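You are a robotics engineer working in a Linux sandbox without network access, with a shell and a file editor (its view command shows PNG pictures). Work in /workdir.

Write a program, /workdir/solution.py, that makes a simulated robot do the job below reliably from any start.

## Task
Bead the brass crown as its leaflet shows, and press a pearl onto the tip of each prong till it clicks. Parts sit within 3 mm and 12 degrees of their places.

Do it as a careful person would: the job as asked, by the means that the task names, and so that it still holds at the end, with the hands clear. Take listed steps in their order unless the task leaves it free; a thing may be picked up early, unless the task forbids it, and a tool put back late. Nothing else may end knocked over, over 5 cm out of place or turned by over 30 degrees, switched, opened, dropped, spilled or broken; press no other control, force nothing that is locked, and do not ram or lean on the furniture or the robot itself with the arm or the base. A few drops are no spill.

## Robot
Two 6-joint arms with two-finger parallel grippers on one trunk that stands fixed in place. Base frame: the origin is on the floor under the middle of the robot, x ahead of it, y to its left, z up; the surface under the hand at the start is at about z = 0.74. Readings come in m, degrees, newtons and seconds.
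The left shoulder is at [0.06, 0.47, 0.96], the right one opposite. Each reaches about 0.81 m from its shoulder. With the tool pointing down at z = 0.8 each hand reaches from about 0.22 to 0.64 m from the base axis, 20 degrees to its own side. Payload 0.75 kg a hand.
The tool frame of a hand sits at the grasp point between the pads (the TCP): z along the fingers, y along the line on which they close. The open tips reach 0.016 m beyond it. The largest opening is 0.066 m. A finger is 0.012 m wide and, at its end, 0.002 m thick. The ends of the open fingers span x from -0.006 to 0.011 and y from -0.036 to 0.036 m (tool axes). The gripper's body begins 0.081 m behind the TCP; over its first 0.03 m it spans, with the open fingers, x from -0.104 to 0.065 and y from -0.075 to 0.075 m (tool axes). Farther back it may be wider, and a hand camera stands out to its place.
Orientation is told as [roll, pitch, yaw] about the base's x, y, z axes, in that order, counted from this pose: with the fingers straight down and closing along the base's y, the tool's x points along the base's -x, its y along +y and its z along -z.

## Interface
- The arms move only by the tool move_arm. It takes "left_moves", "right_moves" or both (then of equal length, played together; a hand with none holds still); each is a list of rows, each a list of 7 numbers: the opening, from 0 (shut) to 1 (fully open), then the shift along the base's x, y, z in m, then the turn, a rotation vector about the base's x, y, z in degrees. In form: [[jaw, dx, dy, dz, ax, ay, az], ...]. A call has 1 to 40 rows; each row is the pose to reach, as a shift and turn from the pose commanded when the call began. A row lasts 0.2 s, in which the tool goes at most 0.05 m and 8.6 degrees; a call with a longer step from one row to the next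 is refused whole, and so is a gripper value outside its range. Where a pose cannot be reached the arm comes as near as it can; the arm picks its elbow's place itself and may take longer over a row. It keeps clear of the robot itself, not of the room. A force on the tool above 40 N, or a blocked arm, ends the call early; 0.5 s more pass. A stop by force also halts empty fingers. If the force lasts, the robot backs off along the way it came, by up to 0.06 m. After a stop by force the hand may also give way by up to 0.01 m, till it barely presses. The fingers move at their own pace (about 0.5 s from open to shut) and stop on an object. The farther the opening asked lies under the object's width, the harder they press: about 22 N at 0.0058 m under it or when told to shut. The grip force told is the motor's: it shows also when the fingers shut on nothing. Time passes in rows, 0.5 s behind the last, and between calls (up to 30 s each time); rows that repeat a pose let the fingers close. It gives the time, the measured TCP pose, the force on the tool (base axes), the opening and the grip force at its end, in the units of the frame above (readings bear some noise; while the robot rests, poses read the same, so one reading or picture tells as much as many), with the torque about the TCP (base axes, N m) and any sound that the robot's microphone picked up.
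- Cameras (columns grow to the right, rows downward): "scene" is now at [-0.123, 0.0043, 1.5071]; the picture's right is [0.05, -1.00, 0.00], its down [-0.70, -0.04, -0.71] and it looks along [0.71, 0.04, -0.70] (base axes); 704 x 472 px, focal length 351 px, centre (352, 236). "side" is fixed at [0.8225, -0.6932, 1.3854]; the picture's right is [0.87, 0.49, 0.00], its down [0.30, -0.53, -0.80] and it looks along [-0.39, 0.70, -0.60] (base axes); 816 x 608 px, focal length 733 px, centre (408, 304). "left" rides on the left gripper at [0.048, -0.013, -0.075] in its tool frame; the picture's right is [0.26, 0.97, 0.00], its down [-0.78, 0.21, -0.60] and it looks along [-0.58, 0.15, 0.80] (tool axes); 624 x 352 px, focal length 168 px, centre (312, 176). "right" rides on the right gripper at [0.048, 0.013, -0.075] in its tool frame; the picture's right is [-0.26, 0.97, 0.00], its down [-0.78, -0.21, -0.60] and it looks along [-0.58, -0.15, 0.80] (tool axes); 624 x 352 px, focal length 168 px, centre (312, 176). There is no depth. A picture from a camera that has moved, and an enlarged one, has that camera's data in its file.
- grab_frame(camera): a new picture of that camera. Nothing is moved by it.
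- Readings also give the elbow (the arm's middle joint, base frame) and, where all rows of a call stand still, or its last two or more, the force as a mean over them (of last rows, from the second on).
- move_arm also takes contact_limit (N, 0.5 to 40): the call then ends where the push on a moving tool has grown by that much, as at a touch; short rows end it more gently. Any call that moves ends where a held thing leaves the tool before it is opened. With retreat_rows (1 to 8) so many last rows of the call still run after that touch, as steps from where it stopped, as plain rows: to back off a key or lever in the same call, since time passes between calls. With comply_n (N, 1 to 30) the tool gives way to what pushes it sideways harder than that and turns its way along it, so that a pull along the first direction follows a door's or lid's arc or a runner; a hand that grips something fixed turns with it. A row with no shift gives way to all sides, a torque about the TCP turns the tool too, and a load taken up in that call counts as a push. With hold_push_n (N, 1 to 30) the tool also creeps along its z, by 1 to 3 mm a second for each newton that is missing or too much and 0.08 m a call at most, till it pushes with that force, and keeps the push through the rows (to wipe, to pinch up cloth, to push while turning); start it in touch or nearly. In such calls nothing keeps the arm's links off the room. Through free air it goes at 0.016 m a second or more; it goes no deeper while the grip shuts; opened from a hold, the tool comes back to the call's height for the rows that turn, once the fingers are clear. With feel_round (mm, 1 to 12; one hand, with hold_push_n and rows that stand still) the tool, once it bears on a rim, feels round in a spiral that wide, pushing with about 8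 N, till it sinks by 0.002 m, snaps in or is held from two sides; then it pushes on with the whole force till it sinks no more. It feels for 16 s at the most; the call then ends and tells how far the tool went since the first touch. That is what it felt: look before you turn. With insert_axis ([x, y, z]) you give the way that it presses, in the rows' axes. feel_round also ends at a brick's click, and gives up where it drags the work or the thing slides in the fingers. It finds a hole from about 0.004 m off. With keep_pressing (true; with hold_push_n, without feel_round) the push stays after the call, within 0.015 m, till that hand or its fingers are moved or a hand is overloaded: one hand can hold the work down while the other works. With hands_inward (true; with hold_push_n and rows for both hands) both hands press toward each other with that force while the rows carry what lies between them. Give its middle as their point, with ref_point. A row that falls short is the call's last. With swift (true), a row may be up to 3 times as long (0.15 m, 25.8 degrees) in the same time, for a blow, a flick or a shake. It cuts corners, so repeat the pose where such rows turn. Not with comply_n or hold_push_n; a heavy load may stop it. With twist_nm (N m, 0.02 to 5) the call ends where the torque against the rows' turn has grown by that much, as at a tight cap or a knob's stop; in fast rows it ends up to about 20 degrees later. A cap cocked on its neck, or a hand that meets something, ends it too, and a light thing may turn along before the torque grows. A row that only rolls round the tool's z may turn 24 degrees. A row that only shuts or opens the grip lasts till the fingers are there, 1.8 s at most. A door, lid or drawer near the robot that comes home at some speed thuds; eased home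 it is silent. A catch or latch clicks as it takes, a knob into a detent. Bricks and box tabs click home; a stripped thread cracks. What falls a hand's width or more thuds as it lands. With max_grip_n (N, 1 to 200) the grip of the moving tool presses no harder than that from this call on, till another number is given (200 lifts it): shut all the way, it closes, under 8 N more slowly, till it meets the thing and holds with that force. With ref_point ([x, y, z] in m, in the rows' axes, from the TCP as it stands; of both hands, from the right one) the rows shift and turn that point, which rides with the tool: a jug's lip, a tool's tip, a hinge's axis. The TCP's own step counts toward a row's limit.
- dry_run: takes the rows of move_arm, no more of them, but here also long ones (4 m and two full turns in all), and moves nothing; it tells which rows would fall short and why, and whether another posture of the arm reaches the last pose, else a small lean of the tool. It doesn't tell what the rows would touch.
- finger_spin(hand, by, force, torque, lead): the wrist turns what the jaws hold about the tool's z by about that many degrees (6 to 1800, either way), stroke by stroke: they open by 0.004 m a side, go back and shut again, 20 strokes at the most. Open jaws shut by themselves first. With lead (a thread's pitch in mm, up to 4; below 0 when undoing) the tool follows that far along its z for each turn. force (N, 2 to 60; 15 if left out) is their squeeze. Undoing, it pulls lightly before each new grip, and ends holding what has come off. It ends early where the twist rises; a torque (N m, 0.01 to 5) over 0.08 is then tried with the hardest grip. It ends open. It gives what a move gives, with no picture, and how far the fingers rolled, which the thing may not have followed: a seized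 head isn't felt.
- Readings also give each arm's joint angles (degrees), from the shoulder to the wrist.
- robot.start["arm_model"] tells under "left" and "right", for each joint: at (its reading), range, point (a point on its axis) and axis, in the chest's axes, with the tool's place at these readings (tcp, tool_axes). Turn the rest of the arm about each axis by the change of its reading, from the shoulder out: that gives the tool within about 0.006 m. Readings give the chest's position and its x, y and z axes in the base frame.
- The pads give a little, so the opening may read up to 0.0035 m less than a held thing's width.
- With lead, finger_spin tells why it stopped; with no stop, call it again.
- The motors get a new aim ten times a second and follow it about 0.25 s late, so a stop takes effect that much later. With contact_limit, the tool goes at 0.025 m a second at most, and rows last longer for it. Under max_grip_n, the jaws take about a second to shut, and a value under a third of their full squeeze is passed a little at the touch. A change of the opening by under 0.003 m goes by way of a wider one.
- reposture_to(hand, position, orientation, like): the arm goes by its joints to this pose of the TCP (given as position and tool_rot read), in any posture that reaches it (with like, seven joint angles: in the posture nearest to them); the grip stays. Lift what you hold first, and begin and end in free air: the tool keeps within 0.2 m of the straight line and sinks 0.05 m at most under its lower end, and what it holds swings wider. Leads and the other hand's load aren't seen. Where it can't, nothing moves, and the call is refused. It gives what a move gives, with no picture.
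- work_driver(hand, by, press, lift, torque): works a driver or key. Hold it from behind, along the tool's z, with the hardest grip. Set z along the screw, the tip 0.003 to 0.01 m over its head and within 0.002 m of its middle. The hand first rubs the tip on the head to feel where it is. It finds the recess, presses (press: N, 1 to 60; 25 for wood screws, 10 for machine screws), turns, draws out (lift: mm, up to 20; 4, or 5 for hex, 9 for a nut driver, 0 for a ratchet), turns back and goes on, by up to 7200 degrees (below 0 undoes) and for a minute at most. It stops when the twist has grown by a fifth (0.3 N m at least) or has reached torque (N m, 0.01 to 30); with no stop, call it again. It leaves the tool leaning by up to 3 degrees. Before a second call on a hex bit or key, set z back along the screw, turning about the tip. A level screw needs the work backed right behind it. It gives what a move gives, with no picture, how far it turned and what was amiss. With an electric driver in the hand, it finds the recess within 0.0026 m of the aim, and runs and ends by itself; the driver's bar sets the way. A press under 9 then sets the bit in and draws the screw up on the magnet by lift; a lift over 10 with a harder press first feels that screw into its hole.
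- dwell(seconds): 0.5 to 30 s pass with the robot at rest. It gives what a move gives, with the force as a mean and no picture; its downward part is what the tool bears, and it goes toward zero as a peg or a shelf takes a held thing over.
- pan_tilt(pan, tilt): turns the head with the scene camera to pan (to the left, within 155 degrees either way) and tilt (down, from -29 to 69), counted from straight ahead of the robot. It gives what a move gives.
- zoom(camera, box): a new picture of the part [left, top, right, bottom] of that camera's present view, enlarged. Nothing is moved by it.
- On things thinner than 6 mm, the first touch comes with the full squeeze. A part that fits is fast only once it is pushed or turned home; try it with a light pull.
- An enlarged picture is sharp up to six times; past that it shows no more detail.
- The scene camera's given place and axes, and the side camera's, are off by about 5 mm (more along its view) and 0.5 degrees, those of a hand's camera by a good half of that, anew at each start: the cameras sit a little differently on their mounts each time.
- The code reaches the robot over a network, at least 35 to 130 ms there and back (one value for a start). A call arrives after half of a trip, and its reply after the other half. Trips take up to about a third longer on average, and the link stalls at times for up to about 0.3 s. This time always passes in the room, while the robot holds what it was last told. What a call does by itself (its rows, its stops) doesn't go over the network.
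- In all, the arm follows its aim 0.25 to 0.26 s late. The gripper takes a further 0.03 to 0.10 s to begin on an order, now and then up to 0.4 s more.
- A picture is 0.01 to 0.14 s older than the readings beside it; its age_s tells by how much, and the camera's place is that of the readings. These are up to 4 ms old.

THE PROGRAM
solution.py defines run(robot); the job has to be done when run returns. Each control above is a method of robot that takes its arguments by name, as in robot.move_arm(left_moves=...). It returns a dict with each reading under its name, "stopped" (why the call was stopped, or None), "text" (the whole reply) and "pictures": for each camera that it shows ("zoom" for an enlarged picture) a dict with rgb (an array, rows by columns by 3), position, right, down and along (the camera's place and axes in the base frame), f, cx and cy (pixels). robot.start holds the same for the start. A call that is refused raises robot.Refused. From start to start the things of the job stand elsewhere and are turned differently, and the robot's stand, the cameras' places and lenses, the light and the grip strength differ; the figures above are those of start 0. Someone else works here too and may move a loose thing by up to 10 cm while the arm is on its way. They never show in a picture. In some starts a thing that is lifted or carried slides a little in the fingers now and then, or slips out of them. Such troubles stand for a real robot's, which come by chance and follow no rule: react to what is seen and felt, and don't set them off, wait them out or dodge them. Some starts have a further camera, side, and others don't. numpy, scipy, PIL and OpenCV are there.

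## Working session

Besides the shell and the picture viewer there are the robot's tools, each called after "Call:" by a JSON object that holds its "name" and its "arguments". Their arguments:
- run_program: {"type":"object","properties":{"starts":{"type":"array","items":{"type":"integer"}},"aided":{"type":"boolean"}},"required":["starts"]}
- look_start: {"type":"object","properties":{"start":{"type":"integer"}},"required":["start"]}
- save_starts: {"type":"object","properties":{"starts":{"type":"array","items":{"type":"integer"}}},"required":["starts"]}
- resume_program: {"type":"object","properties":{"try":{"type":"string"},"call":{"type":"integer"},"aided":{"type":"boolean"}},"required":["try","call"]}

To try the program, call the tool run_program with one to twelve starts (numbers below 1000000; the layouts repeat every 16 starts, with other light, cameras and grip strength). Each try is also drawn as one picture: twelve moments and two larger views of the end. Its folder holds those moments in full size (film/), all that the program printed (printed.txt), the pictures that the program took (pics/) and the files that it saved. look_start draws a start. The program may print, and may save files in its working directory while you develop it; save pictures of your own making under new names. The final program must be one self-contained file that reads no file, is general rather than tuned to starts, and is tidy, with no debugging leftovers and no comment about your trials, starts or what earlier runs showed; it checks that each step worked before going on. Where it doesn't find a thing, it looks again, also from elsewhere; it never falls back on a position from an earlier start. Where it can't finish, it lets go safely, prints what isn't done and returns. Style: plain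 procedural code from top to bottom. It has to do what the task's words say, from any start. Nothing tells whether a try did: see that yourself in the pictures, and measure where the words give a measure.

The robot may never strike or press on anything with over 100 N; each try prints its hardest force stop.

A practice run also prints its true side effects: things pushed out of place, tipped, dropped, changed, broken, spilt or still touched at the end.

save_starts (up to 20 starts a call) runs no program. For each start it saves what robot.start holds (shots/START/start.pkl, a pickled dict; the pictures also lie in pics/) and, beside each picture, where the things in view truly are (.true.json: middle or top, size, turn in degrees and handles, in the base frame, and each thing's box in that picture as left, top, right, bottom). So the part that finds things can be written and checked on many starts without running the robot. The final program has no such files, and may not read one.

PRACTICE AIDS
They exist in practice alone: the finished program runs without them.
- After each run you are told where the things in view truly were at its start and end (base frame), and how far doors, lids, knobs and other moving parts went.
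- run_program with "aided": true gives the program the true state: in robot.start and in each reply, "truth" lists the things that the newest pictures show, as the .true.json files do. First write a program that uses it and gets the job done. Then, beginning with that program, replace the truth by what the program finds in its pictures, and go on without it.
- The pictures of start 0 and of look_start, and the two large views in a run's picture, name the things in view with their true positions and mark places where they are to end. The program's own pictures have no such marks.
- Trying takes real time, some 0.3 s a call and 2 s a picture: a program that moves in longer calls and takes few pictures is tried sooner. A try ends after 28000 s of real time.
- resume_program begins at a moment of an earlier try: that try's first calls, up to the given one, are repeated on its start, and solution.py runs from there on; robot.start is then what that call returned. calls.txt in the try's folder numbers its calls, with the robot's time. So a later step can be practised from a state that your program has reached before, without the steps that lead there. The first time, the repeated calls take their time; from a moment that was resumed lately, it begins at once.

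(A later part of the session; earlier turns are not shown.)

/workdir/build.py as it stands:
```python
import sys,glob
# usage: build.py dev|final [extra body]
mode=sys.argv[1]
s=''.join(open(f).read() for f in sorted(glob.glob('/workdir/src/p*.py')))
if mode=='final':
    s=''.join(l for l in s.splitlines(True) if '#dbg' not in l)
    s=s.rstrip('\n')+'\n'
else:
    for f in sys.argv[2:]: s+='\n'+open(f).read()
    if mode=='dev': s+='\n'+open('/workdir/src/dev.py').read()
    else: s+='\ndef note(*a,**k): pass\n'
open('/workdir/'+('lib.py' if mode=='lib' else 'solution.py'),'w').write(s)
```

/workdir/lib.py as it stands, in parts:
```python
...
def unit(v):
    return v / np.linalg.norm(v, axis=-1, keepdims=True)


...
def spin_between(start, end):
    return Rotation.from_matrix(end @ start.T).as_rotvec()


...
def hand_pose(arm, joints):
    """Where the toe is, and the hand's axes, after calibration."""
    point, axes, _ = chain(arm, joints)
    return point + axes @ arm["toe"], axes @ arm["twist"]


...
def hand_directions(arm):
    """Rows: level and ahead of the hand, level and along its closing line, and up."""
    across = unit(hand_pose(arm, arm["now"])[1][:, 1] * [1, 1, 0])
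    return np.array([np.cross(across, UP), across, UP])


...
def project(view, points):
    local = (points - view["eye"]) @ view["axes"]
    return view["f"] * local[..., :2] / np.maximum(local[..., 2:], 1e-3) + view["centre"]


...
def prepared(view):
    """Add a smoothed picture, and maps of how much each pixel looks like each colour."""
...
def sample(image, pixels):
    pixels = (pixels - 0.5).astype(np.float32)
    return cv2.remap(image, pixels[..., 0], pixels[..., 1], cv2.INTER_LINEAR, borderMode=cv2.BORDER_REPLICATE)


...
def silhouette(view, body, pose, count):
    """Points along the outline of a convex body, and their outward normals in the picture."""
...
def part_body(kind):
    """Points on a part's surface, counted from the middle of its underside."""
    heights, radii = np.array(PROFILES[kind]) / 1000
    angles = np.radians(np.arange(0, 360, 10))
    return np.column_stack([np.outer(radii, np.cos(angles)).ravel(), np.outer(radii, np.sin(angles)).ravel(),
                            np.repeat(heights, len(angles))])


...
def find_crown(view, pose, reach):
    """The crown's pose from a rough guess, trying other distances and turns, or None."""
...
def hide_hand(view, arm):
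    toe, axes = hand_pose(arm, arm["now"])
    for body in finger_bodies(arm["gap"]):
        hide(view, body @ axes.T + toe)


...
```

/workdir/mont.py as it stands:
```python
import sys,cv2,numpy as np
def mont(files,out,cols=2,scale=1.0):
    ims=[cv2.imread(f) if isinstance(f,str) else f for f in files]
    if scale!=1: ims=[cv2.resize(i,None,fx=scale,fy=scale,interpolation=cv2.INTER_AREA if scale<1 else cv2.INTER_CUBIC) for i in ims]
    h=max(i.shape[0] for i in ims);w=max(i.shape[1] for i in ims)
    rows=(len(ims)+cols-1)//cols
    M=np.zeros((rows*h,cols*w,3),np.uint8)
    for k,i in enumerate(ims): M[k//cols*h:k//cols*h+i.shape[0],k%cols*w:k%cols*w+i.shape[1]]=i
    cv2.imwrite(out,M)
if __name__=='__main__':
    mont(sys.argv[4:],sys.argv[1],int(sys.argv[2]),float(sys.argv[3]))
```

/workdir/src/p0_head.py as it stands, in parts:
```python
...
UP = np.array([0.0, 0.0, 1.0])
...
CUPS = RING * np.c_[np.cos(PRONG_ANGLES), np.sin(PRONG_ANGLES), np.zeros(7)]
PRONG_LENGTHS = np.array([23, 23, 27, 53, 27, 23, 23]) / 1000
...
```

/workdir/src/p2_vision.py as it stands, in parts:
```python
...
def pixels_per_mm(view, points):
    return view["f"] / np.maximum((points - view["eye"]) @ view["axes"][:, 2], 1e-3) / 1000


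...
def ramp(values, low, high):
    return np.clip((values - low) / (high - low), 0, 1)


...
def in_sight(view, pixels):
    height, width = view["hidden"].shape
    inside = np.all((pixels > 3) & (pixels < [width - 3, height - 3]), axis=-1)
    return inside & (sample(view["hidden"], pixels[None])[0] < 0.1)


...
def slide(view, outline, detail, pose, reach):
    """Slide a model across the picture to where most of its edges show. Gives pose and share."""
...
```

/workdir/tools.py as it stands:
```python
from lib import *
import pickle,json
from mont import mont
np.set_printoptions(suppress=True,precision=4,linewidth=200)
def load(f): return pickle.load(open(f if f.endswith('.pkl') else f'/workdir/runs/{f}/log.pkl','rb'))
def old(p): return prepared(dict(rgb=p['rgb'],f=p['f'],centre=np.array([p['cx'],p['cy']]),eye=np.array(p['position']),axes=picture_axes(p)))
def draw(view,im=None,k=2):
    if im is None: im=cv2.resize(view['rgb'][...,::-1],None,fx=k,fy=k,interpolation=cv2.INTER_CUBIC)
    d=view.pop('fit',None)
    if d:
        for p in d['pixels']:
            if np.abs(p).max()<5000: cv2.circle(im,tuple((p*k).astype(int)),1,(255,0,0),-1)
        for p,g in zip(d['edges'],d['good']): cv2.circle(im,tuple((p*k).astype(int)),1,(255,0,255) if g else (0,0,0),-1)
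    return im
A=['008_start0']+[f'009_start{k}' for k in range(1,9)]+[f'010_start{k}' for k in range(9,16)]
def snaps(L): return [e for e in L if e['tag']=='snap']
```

View /workdir/pics/a.png

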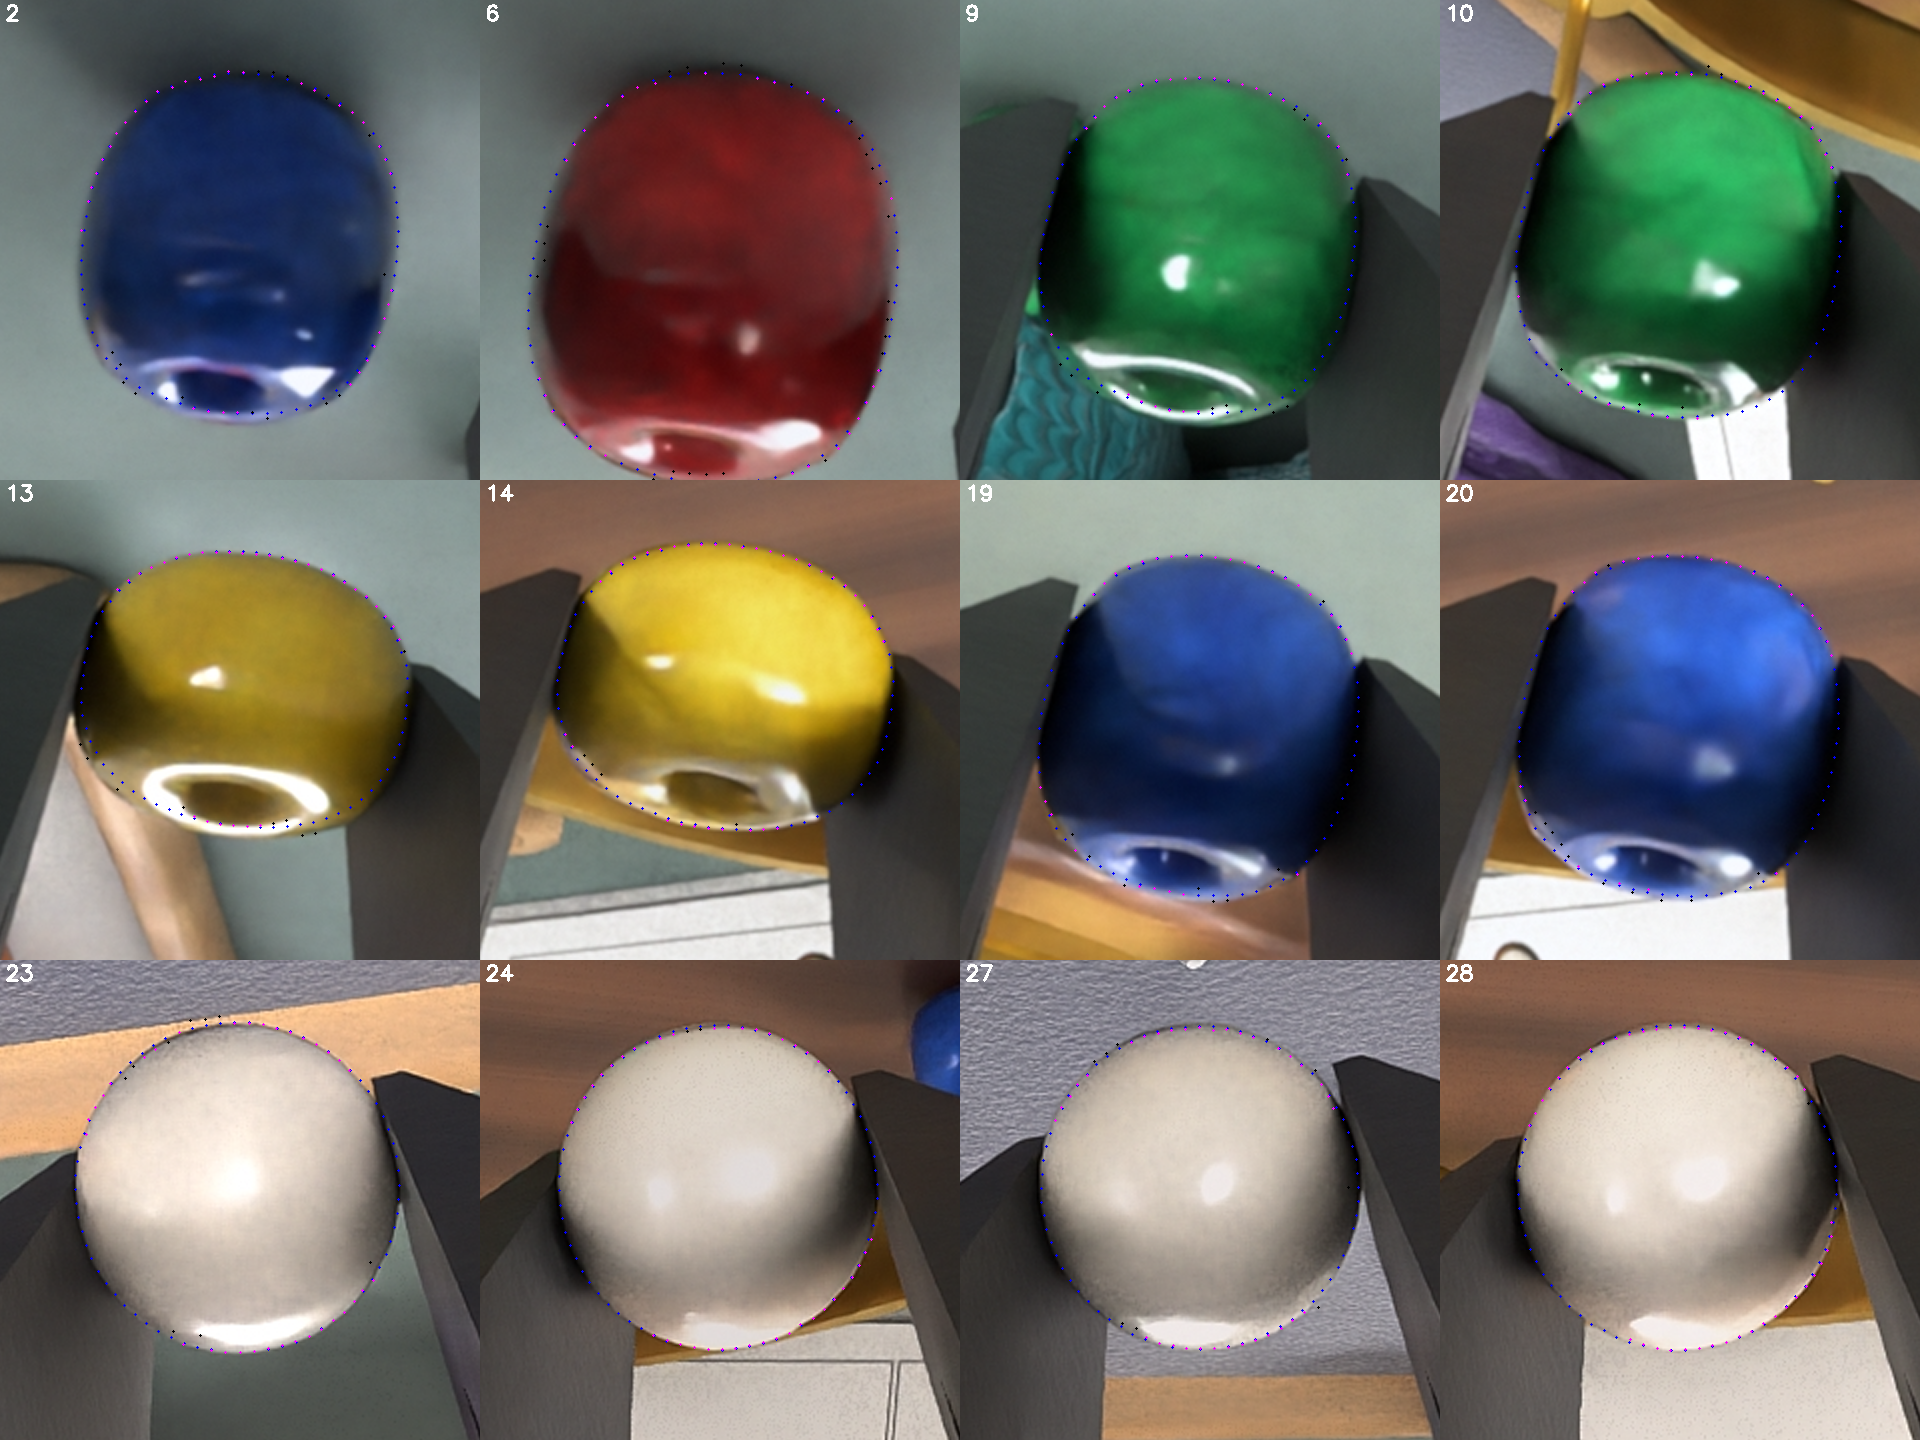

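```bash
cd /workdir && cat > t4.py <<'E'
from tools import *
L=load('013_start0');S=snaps(L)
H=[s for s in S if s['name']=='scene']
L8=snaps(load('008_start0'))
mont([H[1]['view']['rgb'][...,::-1],H[-1]['view']['rgb'][...,::-1],L8[4]['view']['rgb'][...,::-1]],'pics/a.png',2,1.3)
for r in('013_start0','013_start4'):
    H=[s for s in snaps(load(r)) if s['name']=='scene']
    for s in H[1:]:
        p=find_crown(prepared(dict(s['view'],eye=H[1]['view']['eye'],axes=H[1]['view']['axes'])),(np.eye(3),np.array([.57,0,.782])),.1);print(p[1],np.degrees(spin_between(np.eye(3),p[0])))
E
python3 t4.py
```

```text
[ 0.5661 -0.0588  0.7911] [-0.5293 -0.0709  0.1166]
[ 0.568  -0.055   0.7905] [-0.5627 -0.1815 -3.1986]
[0.5666 0.0484 0.789 ] [ 0.0205 -0.2052 -0.1423]
[0.5676 0.0504 0.7888] [ 0.0393 -0.1957  2.4958]
```

View /workdir/pics/a.png

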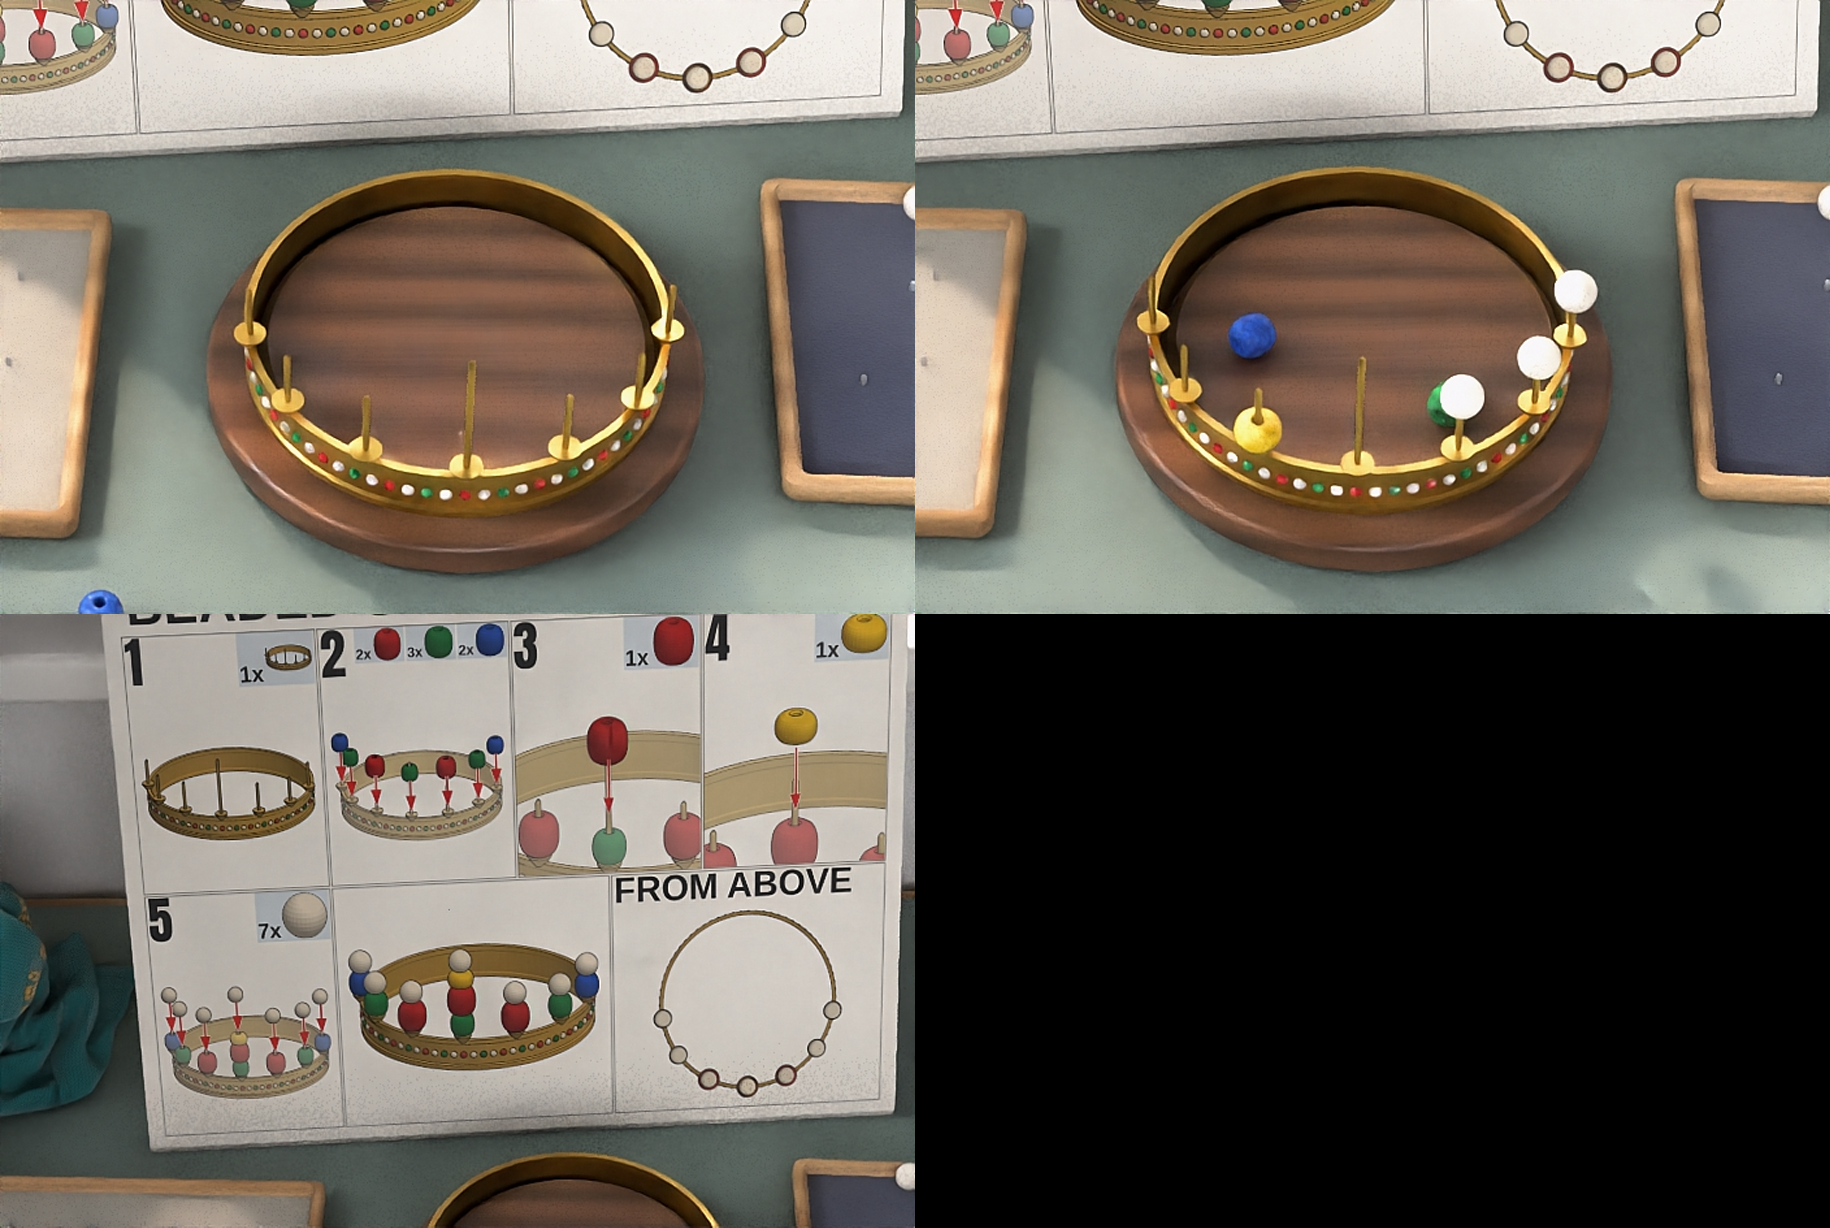

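```bash
cd /workdir && cat > t5.py <<'E'
from tools import *
import sys
D=[]
for r in('013_start0','013_start4'):
    L=load(r)
    for i,e in enumerate(L):
        if e['tag']=='partfit':
            s=[x for x in L[:i] if x['tag']=='snap'][-1];D.append((r,e,s))
pickle.dump(D,open('close.pkl','wb'))
ims=[]
for r,e,s in D:
    v=prepared(dict(s['view']));toe=hand_pose(s['arm'],s['arm']['now'])[0]
    if toe[2]-e['pose'][1][2]>.02 or e['kind']=='pearl': continue
    p,n=silhouette(v,part_body(e['kind']),e['pose'],450)
    px=project(v,p@e['pose'][0].T+e['pose'][1]);c=px.mean(0)
    k=np.argmin(np.abs(np.arctan2(*(px-c).T[::-1])));px=np.roll(px,-k,0);n=np.roll(n,-k,0)
    from scipy.ndimage import gaussian_filter1d as G
    n=unit(G(n,5,axis=0,mode='wrap'))
    o=np.arange(12,-16,-.25)
    im=sample(v['rgb'],px[None]+n[None]*o[:,None,None])[...,::-1].copy();im[48,::10]=(255,0,255)
    ims.append(np.pad(im,((0,4),(0,6),(0,0))))
mont(ims[:36],'pics/a.png',4,1)
E
python3 t5.py
```

```text
(no output)
```

View /workdir/pics/a.png

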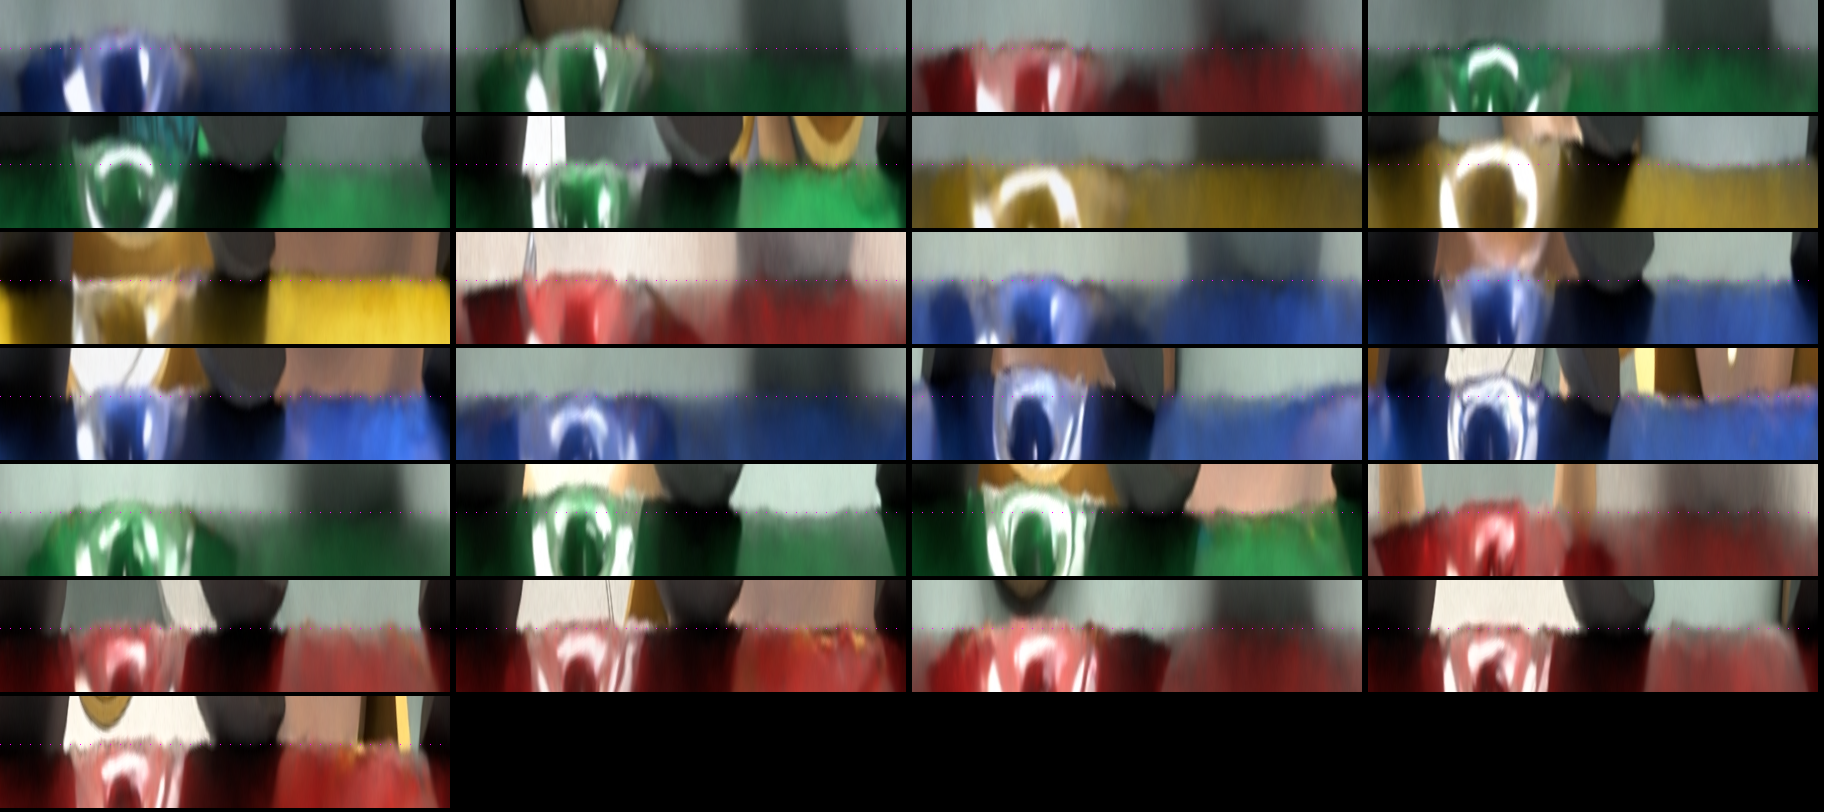

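```bash
cd /workdir && cat >> src/p2_vision.py <<'E'
def fit_part(view, kind, pose, reaches=(1.5, 0.6, 0.25)):
    """Shift and size a part's outline till it runs along an edge all round, however faint.

    Gives the pose and the share of the visible outline that lies on an edge.
    """
    body, shades = part_body(kind), np.log(view["smooth"] + 30)
    for reach in reaches:
        points, normals = silhouette(view, body, pose, 120)
        points = points @ pose[0].T + pose[1]
        pixels, scale = project(view, points), pixels_per_mm(view, points).mean()
        step = max(reach * scale / 8, 0.1)
        offsets = step * np.arange(-40, 41)
        rays = pixels[:, None] + normals[:, None] * offsets[:, None]

        def change(width):
            return np.linalg.norm(sample(shades, rays + normals[:, None] * width / 2)
                                  - sample(shades, rays - normals[:, None] * width / 2), axis=2)

        slope = change(max(1.0, step))
        around = np.mean([np.roll(slope, round(k / step), 1) for k in (-2.5, -1.5, 1.5, 2.5)], axis=0)
        scores = np.clip((slope - 0.6 * around) / (slope + 0.03), 0, 1) * ramp(slope, 0, 0.06)
        if kind != "pearl":
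            scores *= 1 - 0.7 * sample(view["maps"][kind], rays + normals[:, None] * max(2.5, 0.3 * scale))
        seen = in_sight(view, pixels)
        if seen.sum() < 30:
            return pose, 0
        moves = np.array(list(itertools.product(range(-8, 9), repeat=3)))
        picks = np.rint(moves @ np.c_[normals, np.ones(120)][seen].T).astype(int) + 40
        totals = scores[np.flatnonzero(seen), picks].mean(1)
        weights = np.clip(totals - 0.97 * totals.max(), 0, None) + 1e-9 * (totals == totals.max())
        right, down, growth = step * weights @ moves / weights.sum()
        middle = points.mean(0)
        spot = project(view, middle) + [right, down]
        depth = (middle - view["eye"]) @ view["axes"][:, 2]
        depth /= 1 + growth / ((pixels - pixels.mean(0)) * normals).sum(1).mean()
        goal = view["eye"] + depth * view["axes"] @ np.r_[(spot - view["centre"]) / view["f"], 1]
        pose = pose[0], pose[1] + goal - middle
    view["scores"] = scores  #dbg
    return pose, totals.max()


E
python3 build.py lib && cat > t6.py <<'E'
from tools import *
from scipy.ndimage import gaussian_filter1d as G
import time
D=pickle.load(open('close.pkl','rb'));ims=[]
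for r,e,s in D:
    v=prepared(dict(s['view']));arm=s['arm'];toe,ax=hand_pose(arm,arm['now'])
    hide_hand(v,arm);t=time.time()
    p0,_=slide(v,part_outline,e['kind'],(np.eye(3),e['pose'][1]),.006)
    pose,sh=fit_part(v,e['kind'],p0)
    print(r,e['kind'],round(arm['gap'],3),round(sh,2),hand_directions(arm)@(pose[1]-toe)*1000,ax.T@(pose[1]-toe)*1000,round(time.time()-t,2))
    if toe[2]-e['pose'][1][2]>.02 or e['kind']=='pearl': continue
    p,n=silhouette(v,part_body(e['kind']),pose,450)
    px=project(v,p@pose[0].T+pose[1]);c=px.mean(0)
    k=np.argmin(np.abs(np.arctan2(*(px-c).T[::-1])));px=np.roll(px,-k,0);n=np.roll(n,-k,0)
    n=unit(G(n,5,axis=0,mode='wrap'))
    o=np.arange(12,-16,-.25)
    im=sample(v['rgb'],px[None]+n[None]*o[:,None,None])[...,::-1].copy();im[48,::10]=(255,0,255)
    ims.append(np.pad(im,((0,4),(0,6),(0,0))))
mont(ims[:36],'pics/a.png',4,1)
E
python3 t6.py
```

```text
013_start0 blue 0.033 0.48 [  3.0416  -8.4845 -35.9743] [19.6551 -8.6036 30.2496] 0.1
013_start0 blue 0.033 0.44 [-1.8926  0.5877 -3.9818] [3.9439 0.5788 1.9731] 0.08
013_start0 green 0.033 0.45 [  2.5324  -6.6782 -35.9894] [20.1084 -6.8327 29.9201] 0.09
013_start0 green 0.033 0.44 [-0.8324 -0.0597 -3.722 ] [ 2.938  -0.0704  2.4317] 0.07
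013_start0 red 0.033 0.51 [  3.5005  -6.8109 -37.2426] [20.0512 -6.9986 31.5375] 0.1
013_start0 red 0.033 0.39 [-1.4062 -0.2799 -4.0791] [ 3.6126 -0.2847  2.3584] 0.09
013_start0 green 0.033 0.45 [  3.1928  -8.9185 -36.2274] [19.6615 -9.0747 30.5488] 0.09
013_start0 green 0.033 0.5 [-0.8898 -1.0374 -4.9313] [ 3.7183 -1.0451  3.3566] 0.08
013_start0 green 0.015 0.42 [-1.1412 -0.3562 -0.5197] [ 1.2274 -0.344  -0.2729] 0.07
013_start0 green 0.015 0.5 [-1.7719 -0.5588 -0.2658] [ 1.5633 -0.5583 -0.8758] 0.06
013_start0 yellow 0.033 0.55 [  3.9718  -9.0876 -36.8874] [19.5215 -9.2185 31.5114] 0.08
013_start0 yellow 0.033 0.51 [-0.4354  1.3236 -4.8051] [3.2858 1.3138 3.5367] 0.08
013_start0 yellow 0.016 0.54 [-0.8671 -0.3822 -0.6914] [ 1.1085 -0.383   0.0218] 0.07
013_start0 yellow 0.016 0.55 [-1.5794 -0.4528 -0.3667] [ 1.4699 -0.4546 -0.6831] 0.06
013_start0 red 0.033 0.5 [  4.1472  -6.6953 -36.702 ] [19.2267 -6.8071 31.5128] 0.1
013_start0 red 0.033 0.42 [-0.7859  0.9951 -4.7304] [3.5176 0.9762 3.2647] 0.09
013_start0 blue 0.033 0.5 [  2.4419  -5.0165 -35.9977] [20.2492 -5.1453 29.8406] 0.09
013_start0 blue 0.033 0.46 [-2.5235 -1.3618 -4.1893] [ 4.5703 -1.3784  1.7275] 0.08
013_start0 blue 0.015 0.49 [-1.1689 -0.4744 -0.6216] [ 1.3167 -0.45   -0.2038] 0.06
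013_start0 blue 0.015 0.53 [-1.2407 -0.7144 -0.6482] [ 1.3762 -0.7164 -0.2502] 0.06
013_start0 pearl 0.033 0.84 [ -6.7139  -9.4607 -38.1115] [28.7233 -9.5093 25.9155] 0.08
013_start0 pearl 0.033 0.56 [ 0.6843  1.7007 -4.0155] [1.9168 1.7194 3.5853] 0.08
013_start0 pearl 0.014 0.7 [-2.4743 -0.0834 -1.2232] [ 2.7009 -0.1282 -0.5606] 0.06
013_start0 pearl 0.014 0.69 [-2.1746  0.0952 -1.3093] [ 2.5195  0.0949 -0.3087] 0.06
013_start0 pearl 0.033 0.84 [ -6.4533 -11.6464 -38.3204] [ 28.7458 -11.5456  26.1939] 0.08
013_start0 pearl 0.033 0.51 [ 0.088   0.759  -4.9454] [2.9288 0.8746 3.962 ] 0.08
013_start0 pearl 0.014 0.52 [-0.6033  0.3635 -1.2727] [1.2372 0.4493 0.6192] 0.06
013_start0 pearl 0.014 0.61 [-1.2436  0.1247 -1.0389] [1.6193 0.1281 0.0545] 0.07
013_start0 pearl 0.033 0.74 [ -5.9914  -9.8725 -39.1567] [28.9117 -9.8811 27.0756] 0.09
013_start0 pearl 0.033 0.58 [-0.2299  0.4778 -4.7766] [3.1251 0.4825 3.6192] 0.08
013_start0 pearl 0.015 0.55 [-1.1106  0.1031  0.3148] [ 0.6782  0.1018 -0.9343] 0.07
013_start0 pearl 0.015 0.62 [-1.2032  0.1503  0.383 ] [ 0.7156  0.1489 -1.0405] 0.09
013_start4 blue 0.033 0.56 [ -1.7403  -3.1955 -34.3067] [22.3772 -3.1228 26.071 ] 0.09
013_start4 blue 0.033 0.5 [-2.4099  0.4699 -8.1449] [6.8913 0.426  4.9695] 0.08
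013_start4 blue 0.014 0.54 [-3.4163 -0.6607 -4.0475] [ 5.1733 -0.938   0.9202] 0.08
013_start4 blue 0.014 0.5 [-3.8793 -0.536  -3.7206] [ 5.3498 -0.5313  0.5261] 0.07
013_start4 green 0.034 0.53 [ -0.3586  -1.2905 -34.9401] [21.7102 -1.3149 27.3777] 0.09
013_start4 green 0.034 0.46 [-0.9571 -3.9283 -5.4129] [ 4.0772 -3.9153  3.7005] 0.08
013_start4 green 0.015 0.53 [-0.8301 -0.4961 -0.0357] [ 0.6809 -0.4966 -0.4756] 0.07
013_start4 green 0.015 0.53 [-0.9214 -0.2848 -0.1075] [ 0.7926 -0.2848 -0.4821] 0.07
013_start4 red 0.033 0.46 [  0.172   -4.3697 -36.1102] [22.143  -4.3519 28.5274] 0.09
013_start4 red 0.033 0.41 [-0.9816  0.1715 -4.3655] [3.4635 0.1729 2.8329] 0.05
013_start4 red 0.018 0.46 [-1.2687 -0.3454 -0.6705] [ 1.41   -0.3557 -0.2525] 0.05
013_start4 red 0.018 0.56 [-1.5832 -0.3211 -0.4394] [ 1.5208 -0.3201 -0.6223] 0.04
013_start4 red 0.033 0.51 [  0.9266   1.35   -36.0922] [21.3101  1.3533 29.1441] 0.06
013_start4 red 0.033 0.41 [-1.1441 -4.5367 -4.8626] [ 3.878  -4.5342  3.1524] 0.05
013_start4 red 0.017 0.54 [-1.7165 -0.4581 -0.751 ] [ 1.8155 -0.4756 -0.445 ] 0.06
013_start4 red 0.017 0.51 [-2.0245 -0.2444 -0.7479] [ 2.056  -0.2457 -0.6558] 0.06
013_start4 pearl 0.033 0.7 [ -3.4824   7.4009 -37.354 ] [25.7256  7.4792 27.2851] 0.07
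013_start4 pearl 0.033 0.56 [-1.4863  0.0856 -4.1384] [3.699  0.1276 2.3756] 0.07
013_start4 pearl 0.014 0.71 [-1.1275  0.2616  0.3487] [ 0.6928  0.2617 -0.9555] 0.05
013_start4 pearl 0.014 0.7 [-0.6819  0.1394  0.1317] [ 0.457   0.1399 -0.5228] 0.05
013_start4 pearl 0.033 0.68 [ -1.3882   3.7809 -37.0601] [23.814   3.6595 28.446 ] 0.06
013_start4 pearl 0.033 0.49 [-0.4473  1.1269 -4.3172] [2.9979 1.0956 3.1498] 0.07
013_start4 pearl 0.014 0.6 [-1.0361  0.1652 -0.718 ] [ 1.2591  0.1635 -0.0637] 0.06
013_start4 pearl 0.014 0.69 [-0.5224  0.082  -0.8803] [0.952  0.0796 0.3766] 0.04
013_start4 pearl 0.033 0.8 [ -3.1693   8.8062 -35.7101] [24.3881  8.8206 26.2721] 0.09
013_start4 pearl 0.033 0.58 [ 0.5412  0.6471 -4.2467] [2.1453 0.6419 3.7056] 0.08
013_start4 pearl 0.014 0.56 [-0.6338 -0.088  -0.3248] [ 0.6988 -0.1028 -0.1266] 0.05
013_start4 pearl 0.014 0.5 [ 0.2594 -0.0969 -0.7794] [ 0.2751 -0.0975  0.774 ] 0.04
```

View /workdir/pics/a.png

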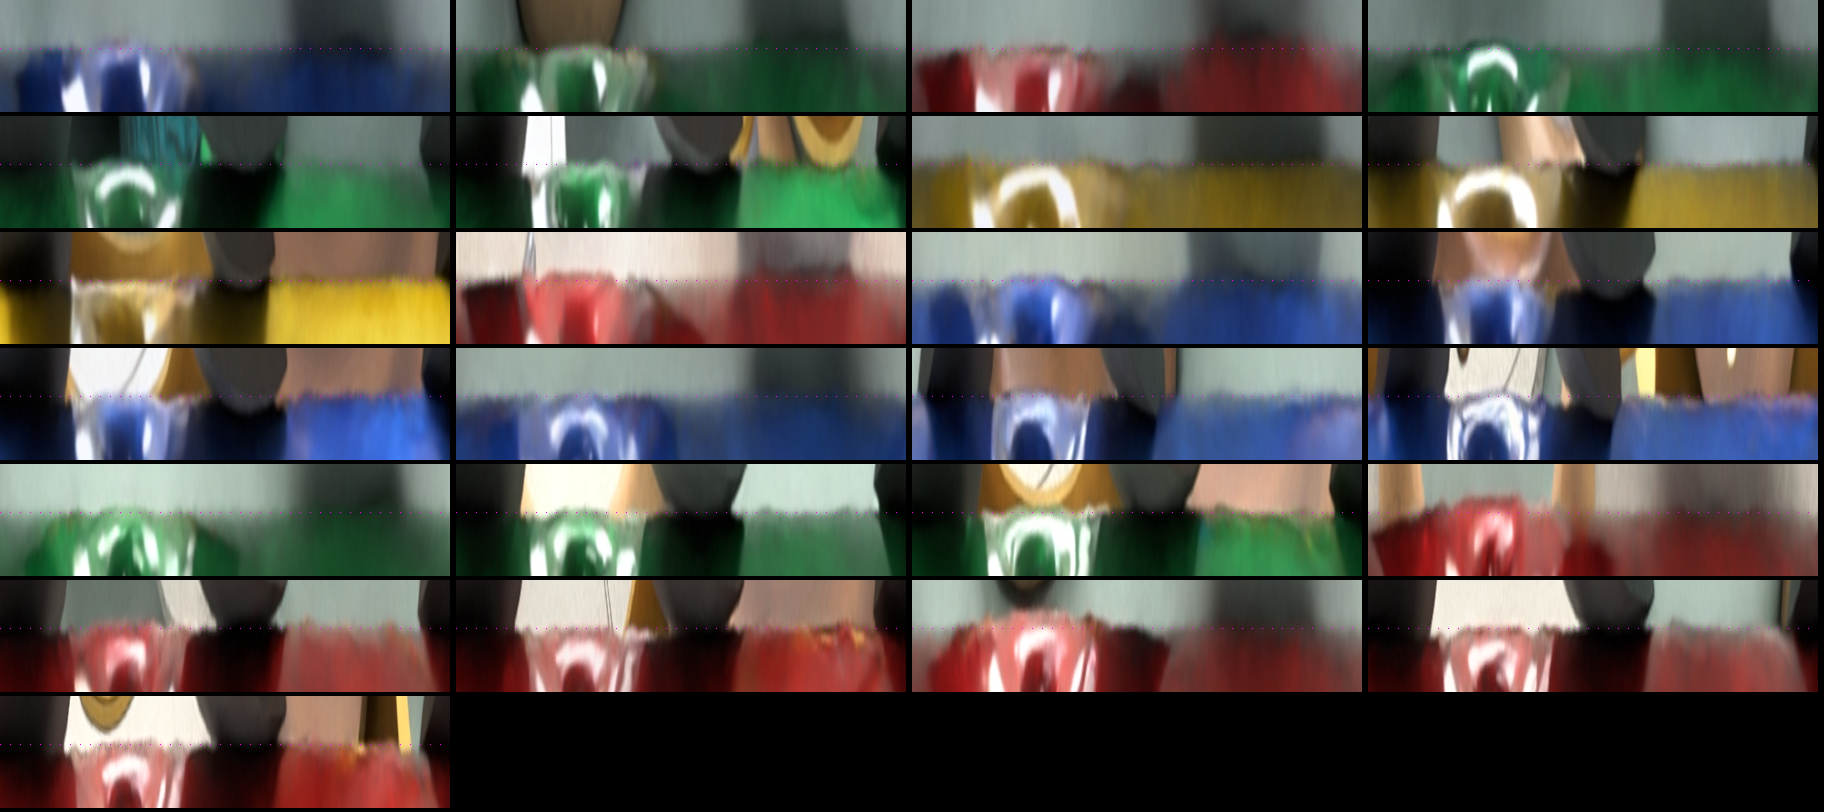

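```bash
cd /workdir && cat > t7.py <<'E'
from tools import *
for r in('013_start0','013_start4'):
    L=load(r)
    for i,e in enumerate(L):
        if e['tag']=='crownfit' and e['pose'] is not None:
            s=[x for x in L[:i] if x['tag']=='snap'][-1]
            if s['name']=='scene': continue
            c=e['pose'];v=prepared(dict(s['view']));hide_hand(v,s['arm'])
            cups=c[1]+CUPS@c[0].T
            for t in s['truth']:
                kind=t['name'].split()[0];p=np.array(t['centre']);d=np.linalg.norm((cups-p)[:,:2],axis=1);k=d.argmin()
                z=t['foot_top_z'][0]-.782
                if d[k]>.008 or z>PRONG_LENGTHS[k]-.003: continue
                p0=cups[k]+c[0][:,2]*z
                px=project(v,p0+UP*.007)
                if px.min()<40 or px[0]>584 or px[1]>312: continue
                pp,_=slide(v,part_outline,kind,(c[0],p0),.004)
                pose,sh=fit_part(v,kind,pp)
                u=unit(p0-v['eye']);dd=pose[1]-p0;a=unit(u*[1,1,0]);D=np.linalg.norm(p0-v['eye'])
                print(r,s['n'],kind,k,'z',round(z*1000),'dist',round(D*1000),'f',round(v['f']),'sh',round(sh,2),np.array([a,np.cross(UP,a),UP])@dd*1000,'pct',round(100*(dd@a)/(u@a)/D,1))
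E
python3 t7.py
```

```text
013_start0 68 yellow 2 z 20 dist 103 f 565 sh 0.56 [-0.7917  0.2022  0.535 ] pct -0.9
013_start0 90 yellow 2 z 0 dist 123 f 514 sh 0.58 [-2.74    0.0886  1.6785] pct -2.9
013_start0 95 yellow 2 z 0 dist 116 f 535 sh 0.54 [-2.3061 -0.0075  1.2135] pct -2.5
013_start0 102 yellow 2 z 0 dist 206 f 413 sh 0.66 [-2.8391  0.2738  2.41  ] pct -1.7
013_start4 47 blue 3 z 0 dist 138 f 520 sh 0.56 [-2.2545 -0.5505  1.454 ] pct -2.1
013_start4 57 blue 3 z 0 dist 129 f 563 sh 0.56 [-2.3789 -0.5138  1.3189] pct -2.2
013_start4 57 green 2 z 21 dist 102 f 563 sh 0.52 [-2.5014  0.4981  0.5846] pct -2.8
013_start4 72 blue 3 z 0 dist 144 f 459 sh 0.56 [-3.2336 -0.5887  2.1134] pct -2.8
013_start4 72 green 2 z 0 dist 123 f 459 sh 0.53 [-2.4228 -0.0715  1.6181] pct -2.7
013_start4 80 blue 3 z 0 dist 132 f 530 sh 0.54 [-3.2011 -0.4969  1.6391] pct -2.8
013_start4 80 green 2 z 0 dist 110 f 530 sh 0.58 [-2.4737 -0.0929  1.3314] pct -2.8
013_start4 80 red 1 z 14 dist 101 f 530 sh 0.56 [-0.4442  0.0164  1.212 ] pct -0.5
013_start4 101 blue 3 z 0 dist 146 f 301 sh 0.53 [-2.2299 -0.3179  1.6157] pct -1.9
013_start4 101 green 2 z 0 dist 120 f 301 sh 0.49 [-2.7542 -0.3012  2.1091] pct -3.2
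013_start4 101 red 1 z 0 dist 110 f 301 sh 0.57 [ 0.2572 -0.4225  0.2724] pct 0.4
013_start4 106 blue 3 z 0 dist 135 f 288 sh 0.54 [-2.4774 -0.2793  1.3833] pct -2.2
013_start4 106 green 2 z 0 dist 109 f 288 sh 0.47 [-2.0247 -0.4004  1.2758] pct -2.5
013_start4 106 red 1 z 0 dist 98 f 288 sh 0.6 [-0.1356 -0.4025  0.6472] pct -0.2
013_start4 113 blue 3 z 0 dist 186 f 395 sh 0.58 [-2.7391 -0.1962  3.2073] pct -2.2
013_start4 113 green 2 z 0 dist 211 f 395 sh 0.55 [-4.0873 -0.3133  3.7794] pct -2.6
013_start4 113 red 1 z 0 dist 239 f 395 sh 0.5 [-1.663  -0.3683  1.4542] pct -0.9
013_start4 123 blue 3 z 0 dist 136 f 529 sh 0.59 [-2.8162 -0.1619  2.44  ] pct -2.7
013_start4 123 green 2 z 0 dist 164 f 529 sh 0.66 [-4.0878 -0.2652  2.924 ] pct -2.9
013_start4 123 red 1 z 0 dist 194 f 529 sh 0.4 [-15.3558  -1.2119   6.7785] pct -8.8
013_start4 127 blue 3 z 0 dist 128 f 552 sh 0.61 [-3.0358 -0.2127  2.0885] pct -2.9
013_start4 127 red 1 z 0 dist 189 f 552 sh 0.3 [ 3.4768 -3.5536 -6.7715] pct 2.0
013_start4 127 pearl 4 z 21 dist 100 f 552 sh 0.66 [-0.3032 -0.2946 -0.0752] pct -0.3
013_start4 148 blue 3 z 0 dist 146 f 488 sh 0.62 [-2.814  -0.4653  1.9759] pct -2.3
013_start4 148 green 2 z 0 dist 177 f 488 sh 0.43 [-5.1337 -0.3338  2.8242] pct -3.3
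013_start4 148 red 1 z 0 dist 207 f 488 sh 0.49 [10.0551 -1.0569 -4.2084] pct 5.3
013_start4 148 pearl 4 z 20 dist 112 f 488 sh 0.71 [-0.1604  0.0134  0.1081] pct -0.2
013_start4 158 blue 3 z 0 dist 136 f 555 sh 0.61 [-3.0433 -0.4251  1.8298] pct -2.6
013_start4 158 red 1 z 0 dist 199 f 555 sh 0.38 [21.267  -1.3709 -7.7654] pct 11.4
013_start4 158 pearl 4 z 20 dist 102 f 555 sh 0.59 [-0.5071 -0.0136  0.2793] pct -0.6
013_start4 158 pearl 5 z 17 dist 100 f 555 sh 0.64 [ 0.1108 -0.0759 -0.1912] pct 0.1
013_start4 176 blue 3 z 0 dist 152 f 338 sh 0.49 [-3.5863 -0.5966  2.2326] pct -2.8
013_start4 176 green 2 z 0 dist 182 f 338 sh 0.45 [ 4.6513 -0.6395 -2.2717] pct 2.9
013_start4 176 red 1 z 0 dist 210 f 338 sh 0.58 [-0.9716 -0.4272 -0.0229] pct -0.5
013_start4 176 pearl 4 z 20 dist 113 f 338 sh 0.66 [-1.0789  0.0325  0.6675] pct -1.1
013_start4 187 blue 3 z 0 dist 140 f 379 sh 0.52 [-4.3253 -0.6265  2.1546] pct -3.5
013_start4 187 green 2 z 0 dist 171 f 379 sh 0.29 [ 43.1813   1.349  -13.4824] pct 27.2
013_start4 187 red 1 z 0 dist 200 f 379 sh 0.59 [-1.5948 -0.4057  0.5329] pct -0.8
013_start4 187 pearl 4 z 20 dist 101 f 379 sh 0.7 [-0.3226 -0.0063  0.194 ] pct -0.4
013_start4 187 pearl 5 z 16 dist 89 f 379 sh 0.66 [-0.1825 -0.0184  0.1616] pct -0.2
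```

```bash
cd /workdir && cat > t8.py <<'E'
from tools import *
import lib
D=pickle.load(open('close.pkl','rb'))
V=[]
for r,e,s in D:
    v=prepared(dict(s['view']));hide_hand(v,s['arm']);k=e['kind'];v['maps']={k:v['maps'][k]}
    p0,_=slide(v,part_outline,k,(np.eye(3),e['pose'][1]),.006);V.append([k,v,p0])
def fine(kind):
    from scipy.interpolate import PchipInterpolator as P
    return
for grp in (('blue','green'),('red',),('yellow',),('pearl',)):
    R=[]
    for x in V:
        k,v,p0=x
        if k not in grp: continue
        pose,sh=fit_part(v,k,p0)
        pose,sh=fit_part(v,k,pose,(.45,))
        pts,n=silhouette(v,part_body(k),pose,120);pts=pts+pose[1];sc=pixels_per_mm(v,pts).mean();step=max(.45*sc/8,.1)
        S=v['scores'][:,32:49];S2=cv2.blur(S,(3,1));j=S2.argmax(1);ok=(S2.max(1)>.4)&in_sight(v,project(v,pts))
        ray=unit(pts-v['eye']);tang=np.c_[-n[:,1],n[:,0],0*n[:,0]]@v['axes'].T;N=unit(np.cross(tang,ray));N*=np.sign((N*(pts-pts.mean(0))).sum(1))[:,None]
        R+=[(np.degrees(np.arcsin(a)),(b-8)*step/sc) for a,b in zip(N[ok,2],j[ok])]
    R=np.array(R);print(grp,len(R))
    print([ (a,round(np.mean(np.sort(x)[len(x)//4:len(x)-len(x)//4]),2),len(x)) for a in range(-70,70,10) for x in [R[(R[:,0]>=a)&(R[:,0]<a+10),1]] if len(x)>3].__repr__().replace('np.float64',''))
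E
python3 t8.py
```

```text
('blue', 'green') 1804
[(-70, (0.01), 30), (-60, (0.02), 171), (-50, (0.08), 122), (-40, (0.05), 54), (-30, (0.03), 131), (-20, (0.01), 123), (-10, (-0.04), 183), (0, (-0.08), 174), (10, (-0.06), 111), (20, (-0.04), 118), (30, (0.0), 47), (40, (0.01), 161), (50, (-0.05), 131), (60, (0.01), 227)]
('red',) 1158
[(-60, (0.03), 115), (-50, (0.12), 90), (-40, (0.08), 50), (-30, (0.03), 75), (-20, (0.03), 75), (-10, (-0.05), 116), (0, (-0.09), 117), (10, (-0.12), 75), (20, (-0.06), 82), (30, (-0.03), 23), (40, (0.04), 96), (50, (0.02), 87), (60, (0.13), 122)]
('yellow',) 392
[(-70, (-0.06), 18), (-60, (-0.01), 59), (-50, (-0.0), 37), (-40, (0.02), 35), (-30, (0.02), 19), (-20, (-0.04), 16), (-10, (-0.06), 14), (0, (0.0), 16), (10, (-0.06), 14), (20, (-0.03), 18), (30, (0.05), 22), (40, (0.02), 20), (50, (0.03), 37), (60, (-0.06), 67)]
('pearl',) 2224
[(-70, (-0.06), 50), (-60, (-0.01), 301), (-50, (0.0), 262), (-40, (-0.02), 108), (-30, (-0.01), 194), (-20, (0.02), 112), (-10, (-0.0), 109), (0, (0.0), 90), (10, (0.01), 105), (20, (0.02), 143), (30, (0.01), 165), (40, (0.0), 226), (50, (0.0), 93), (60, (0.0), 242)]
```

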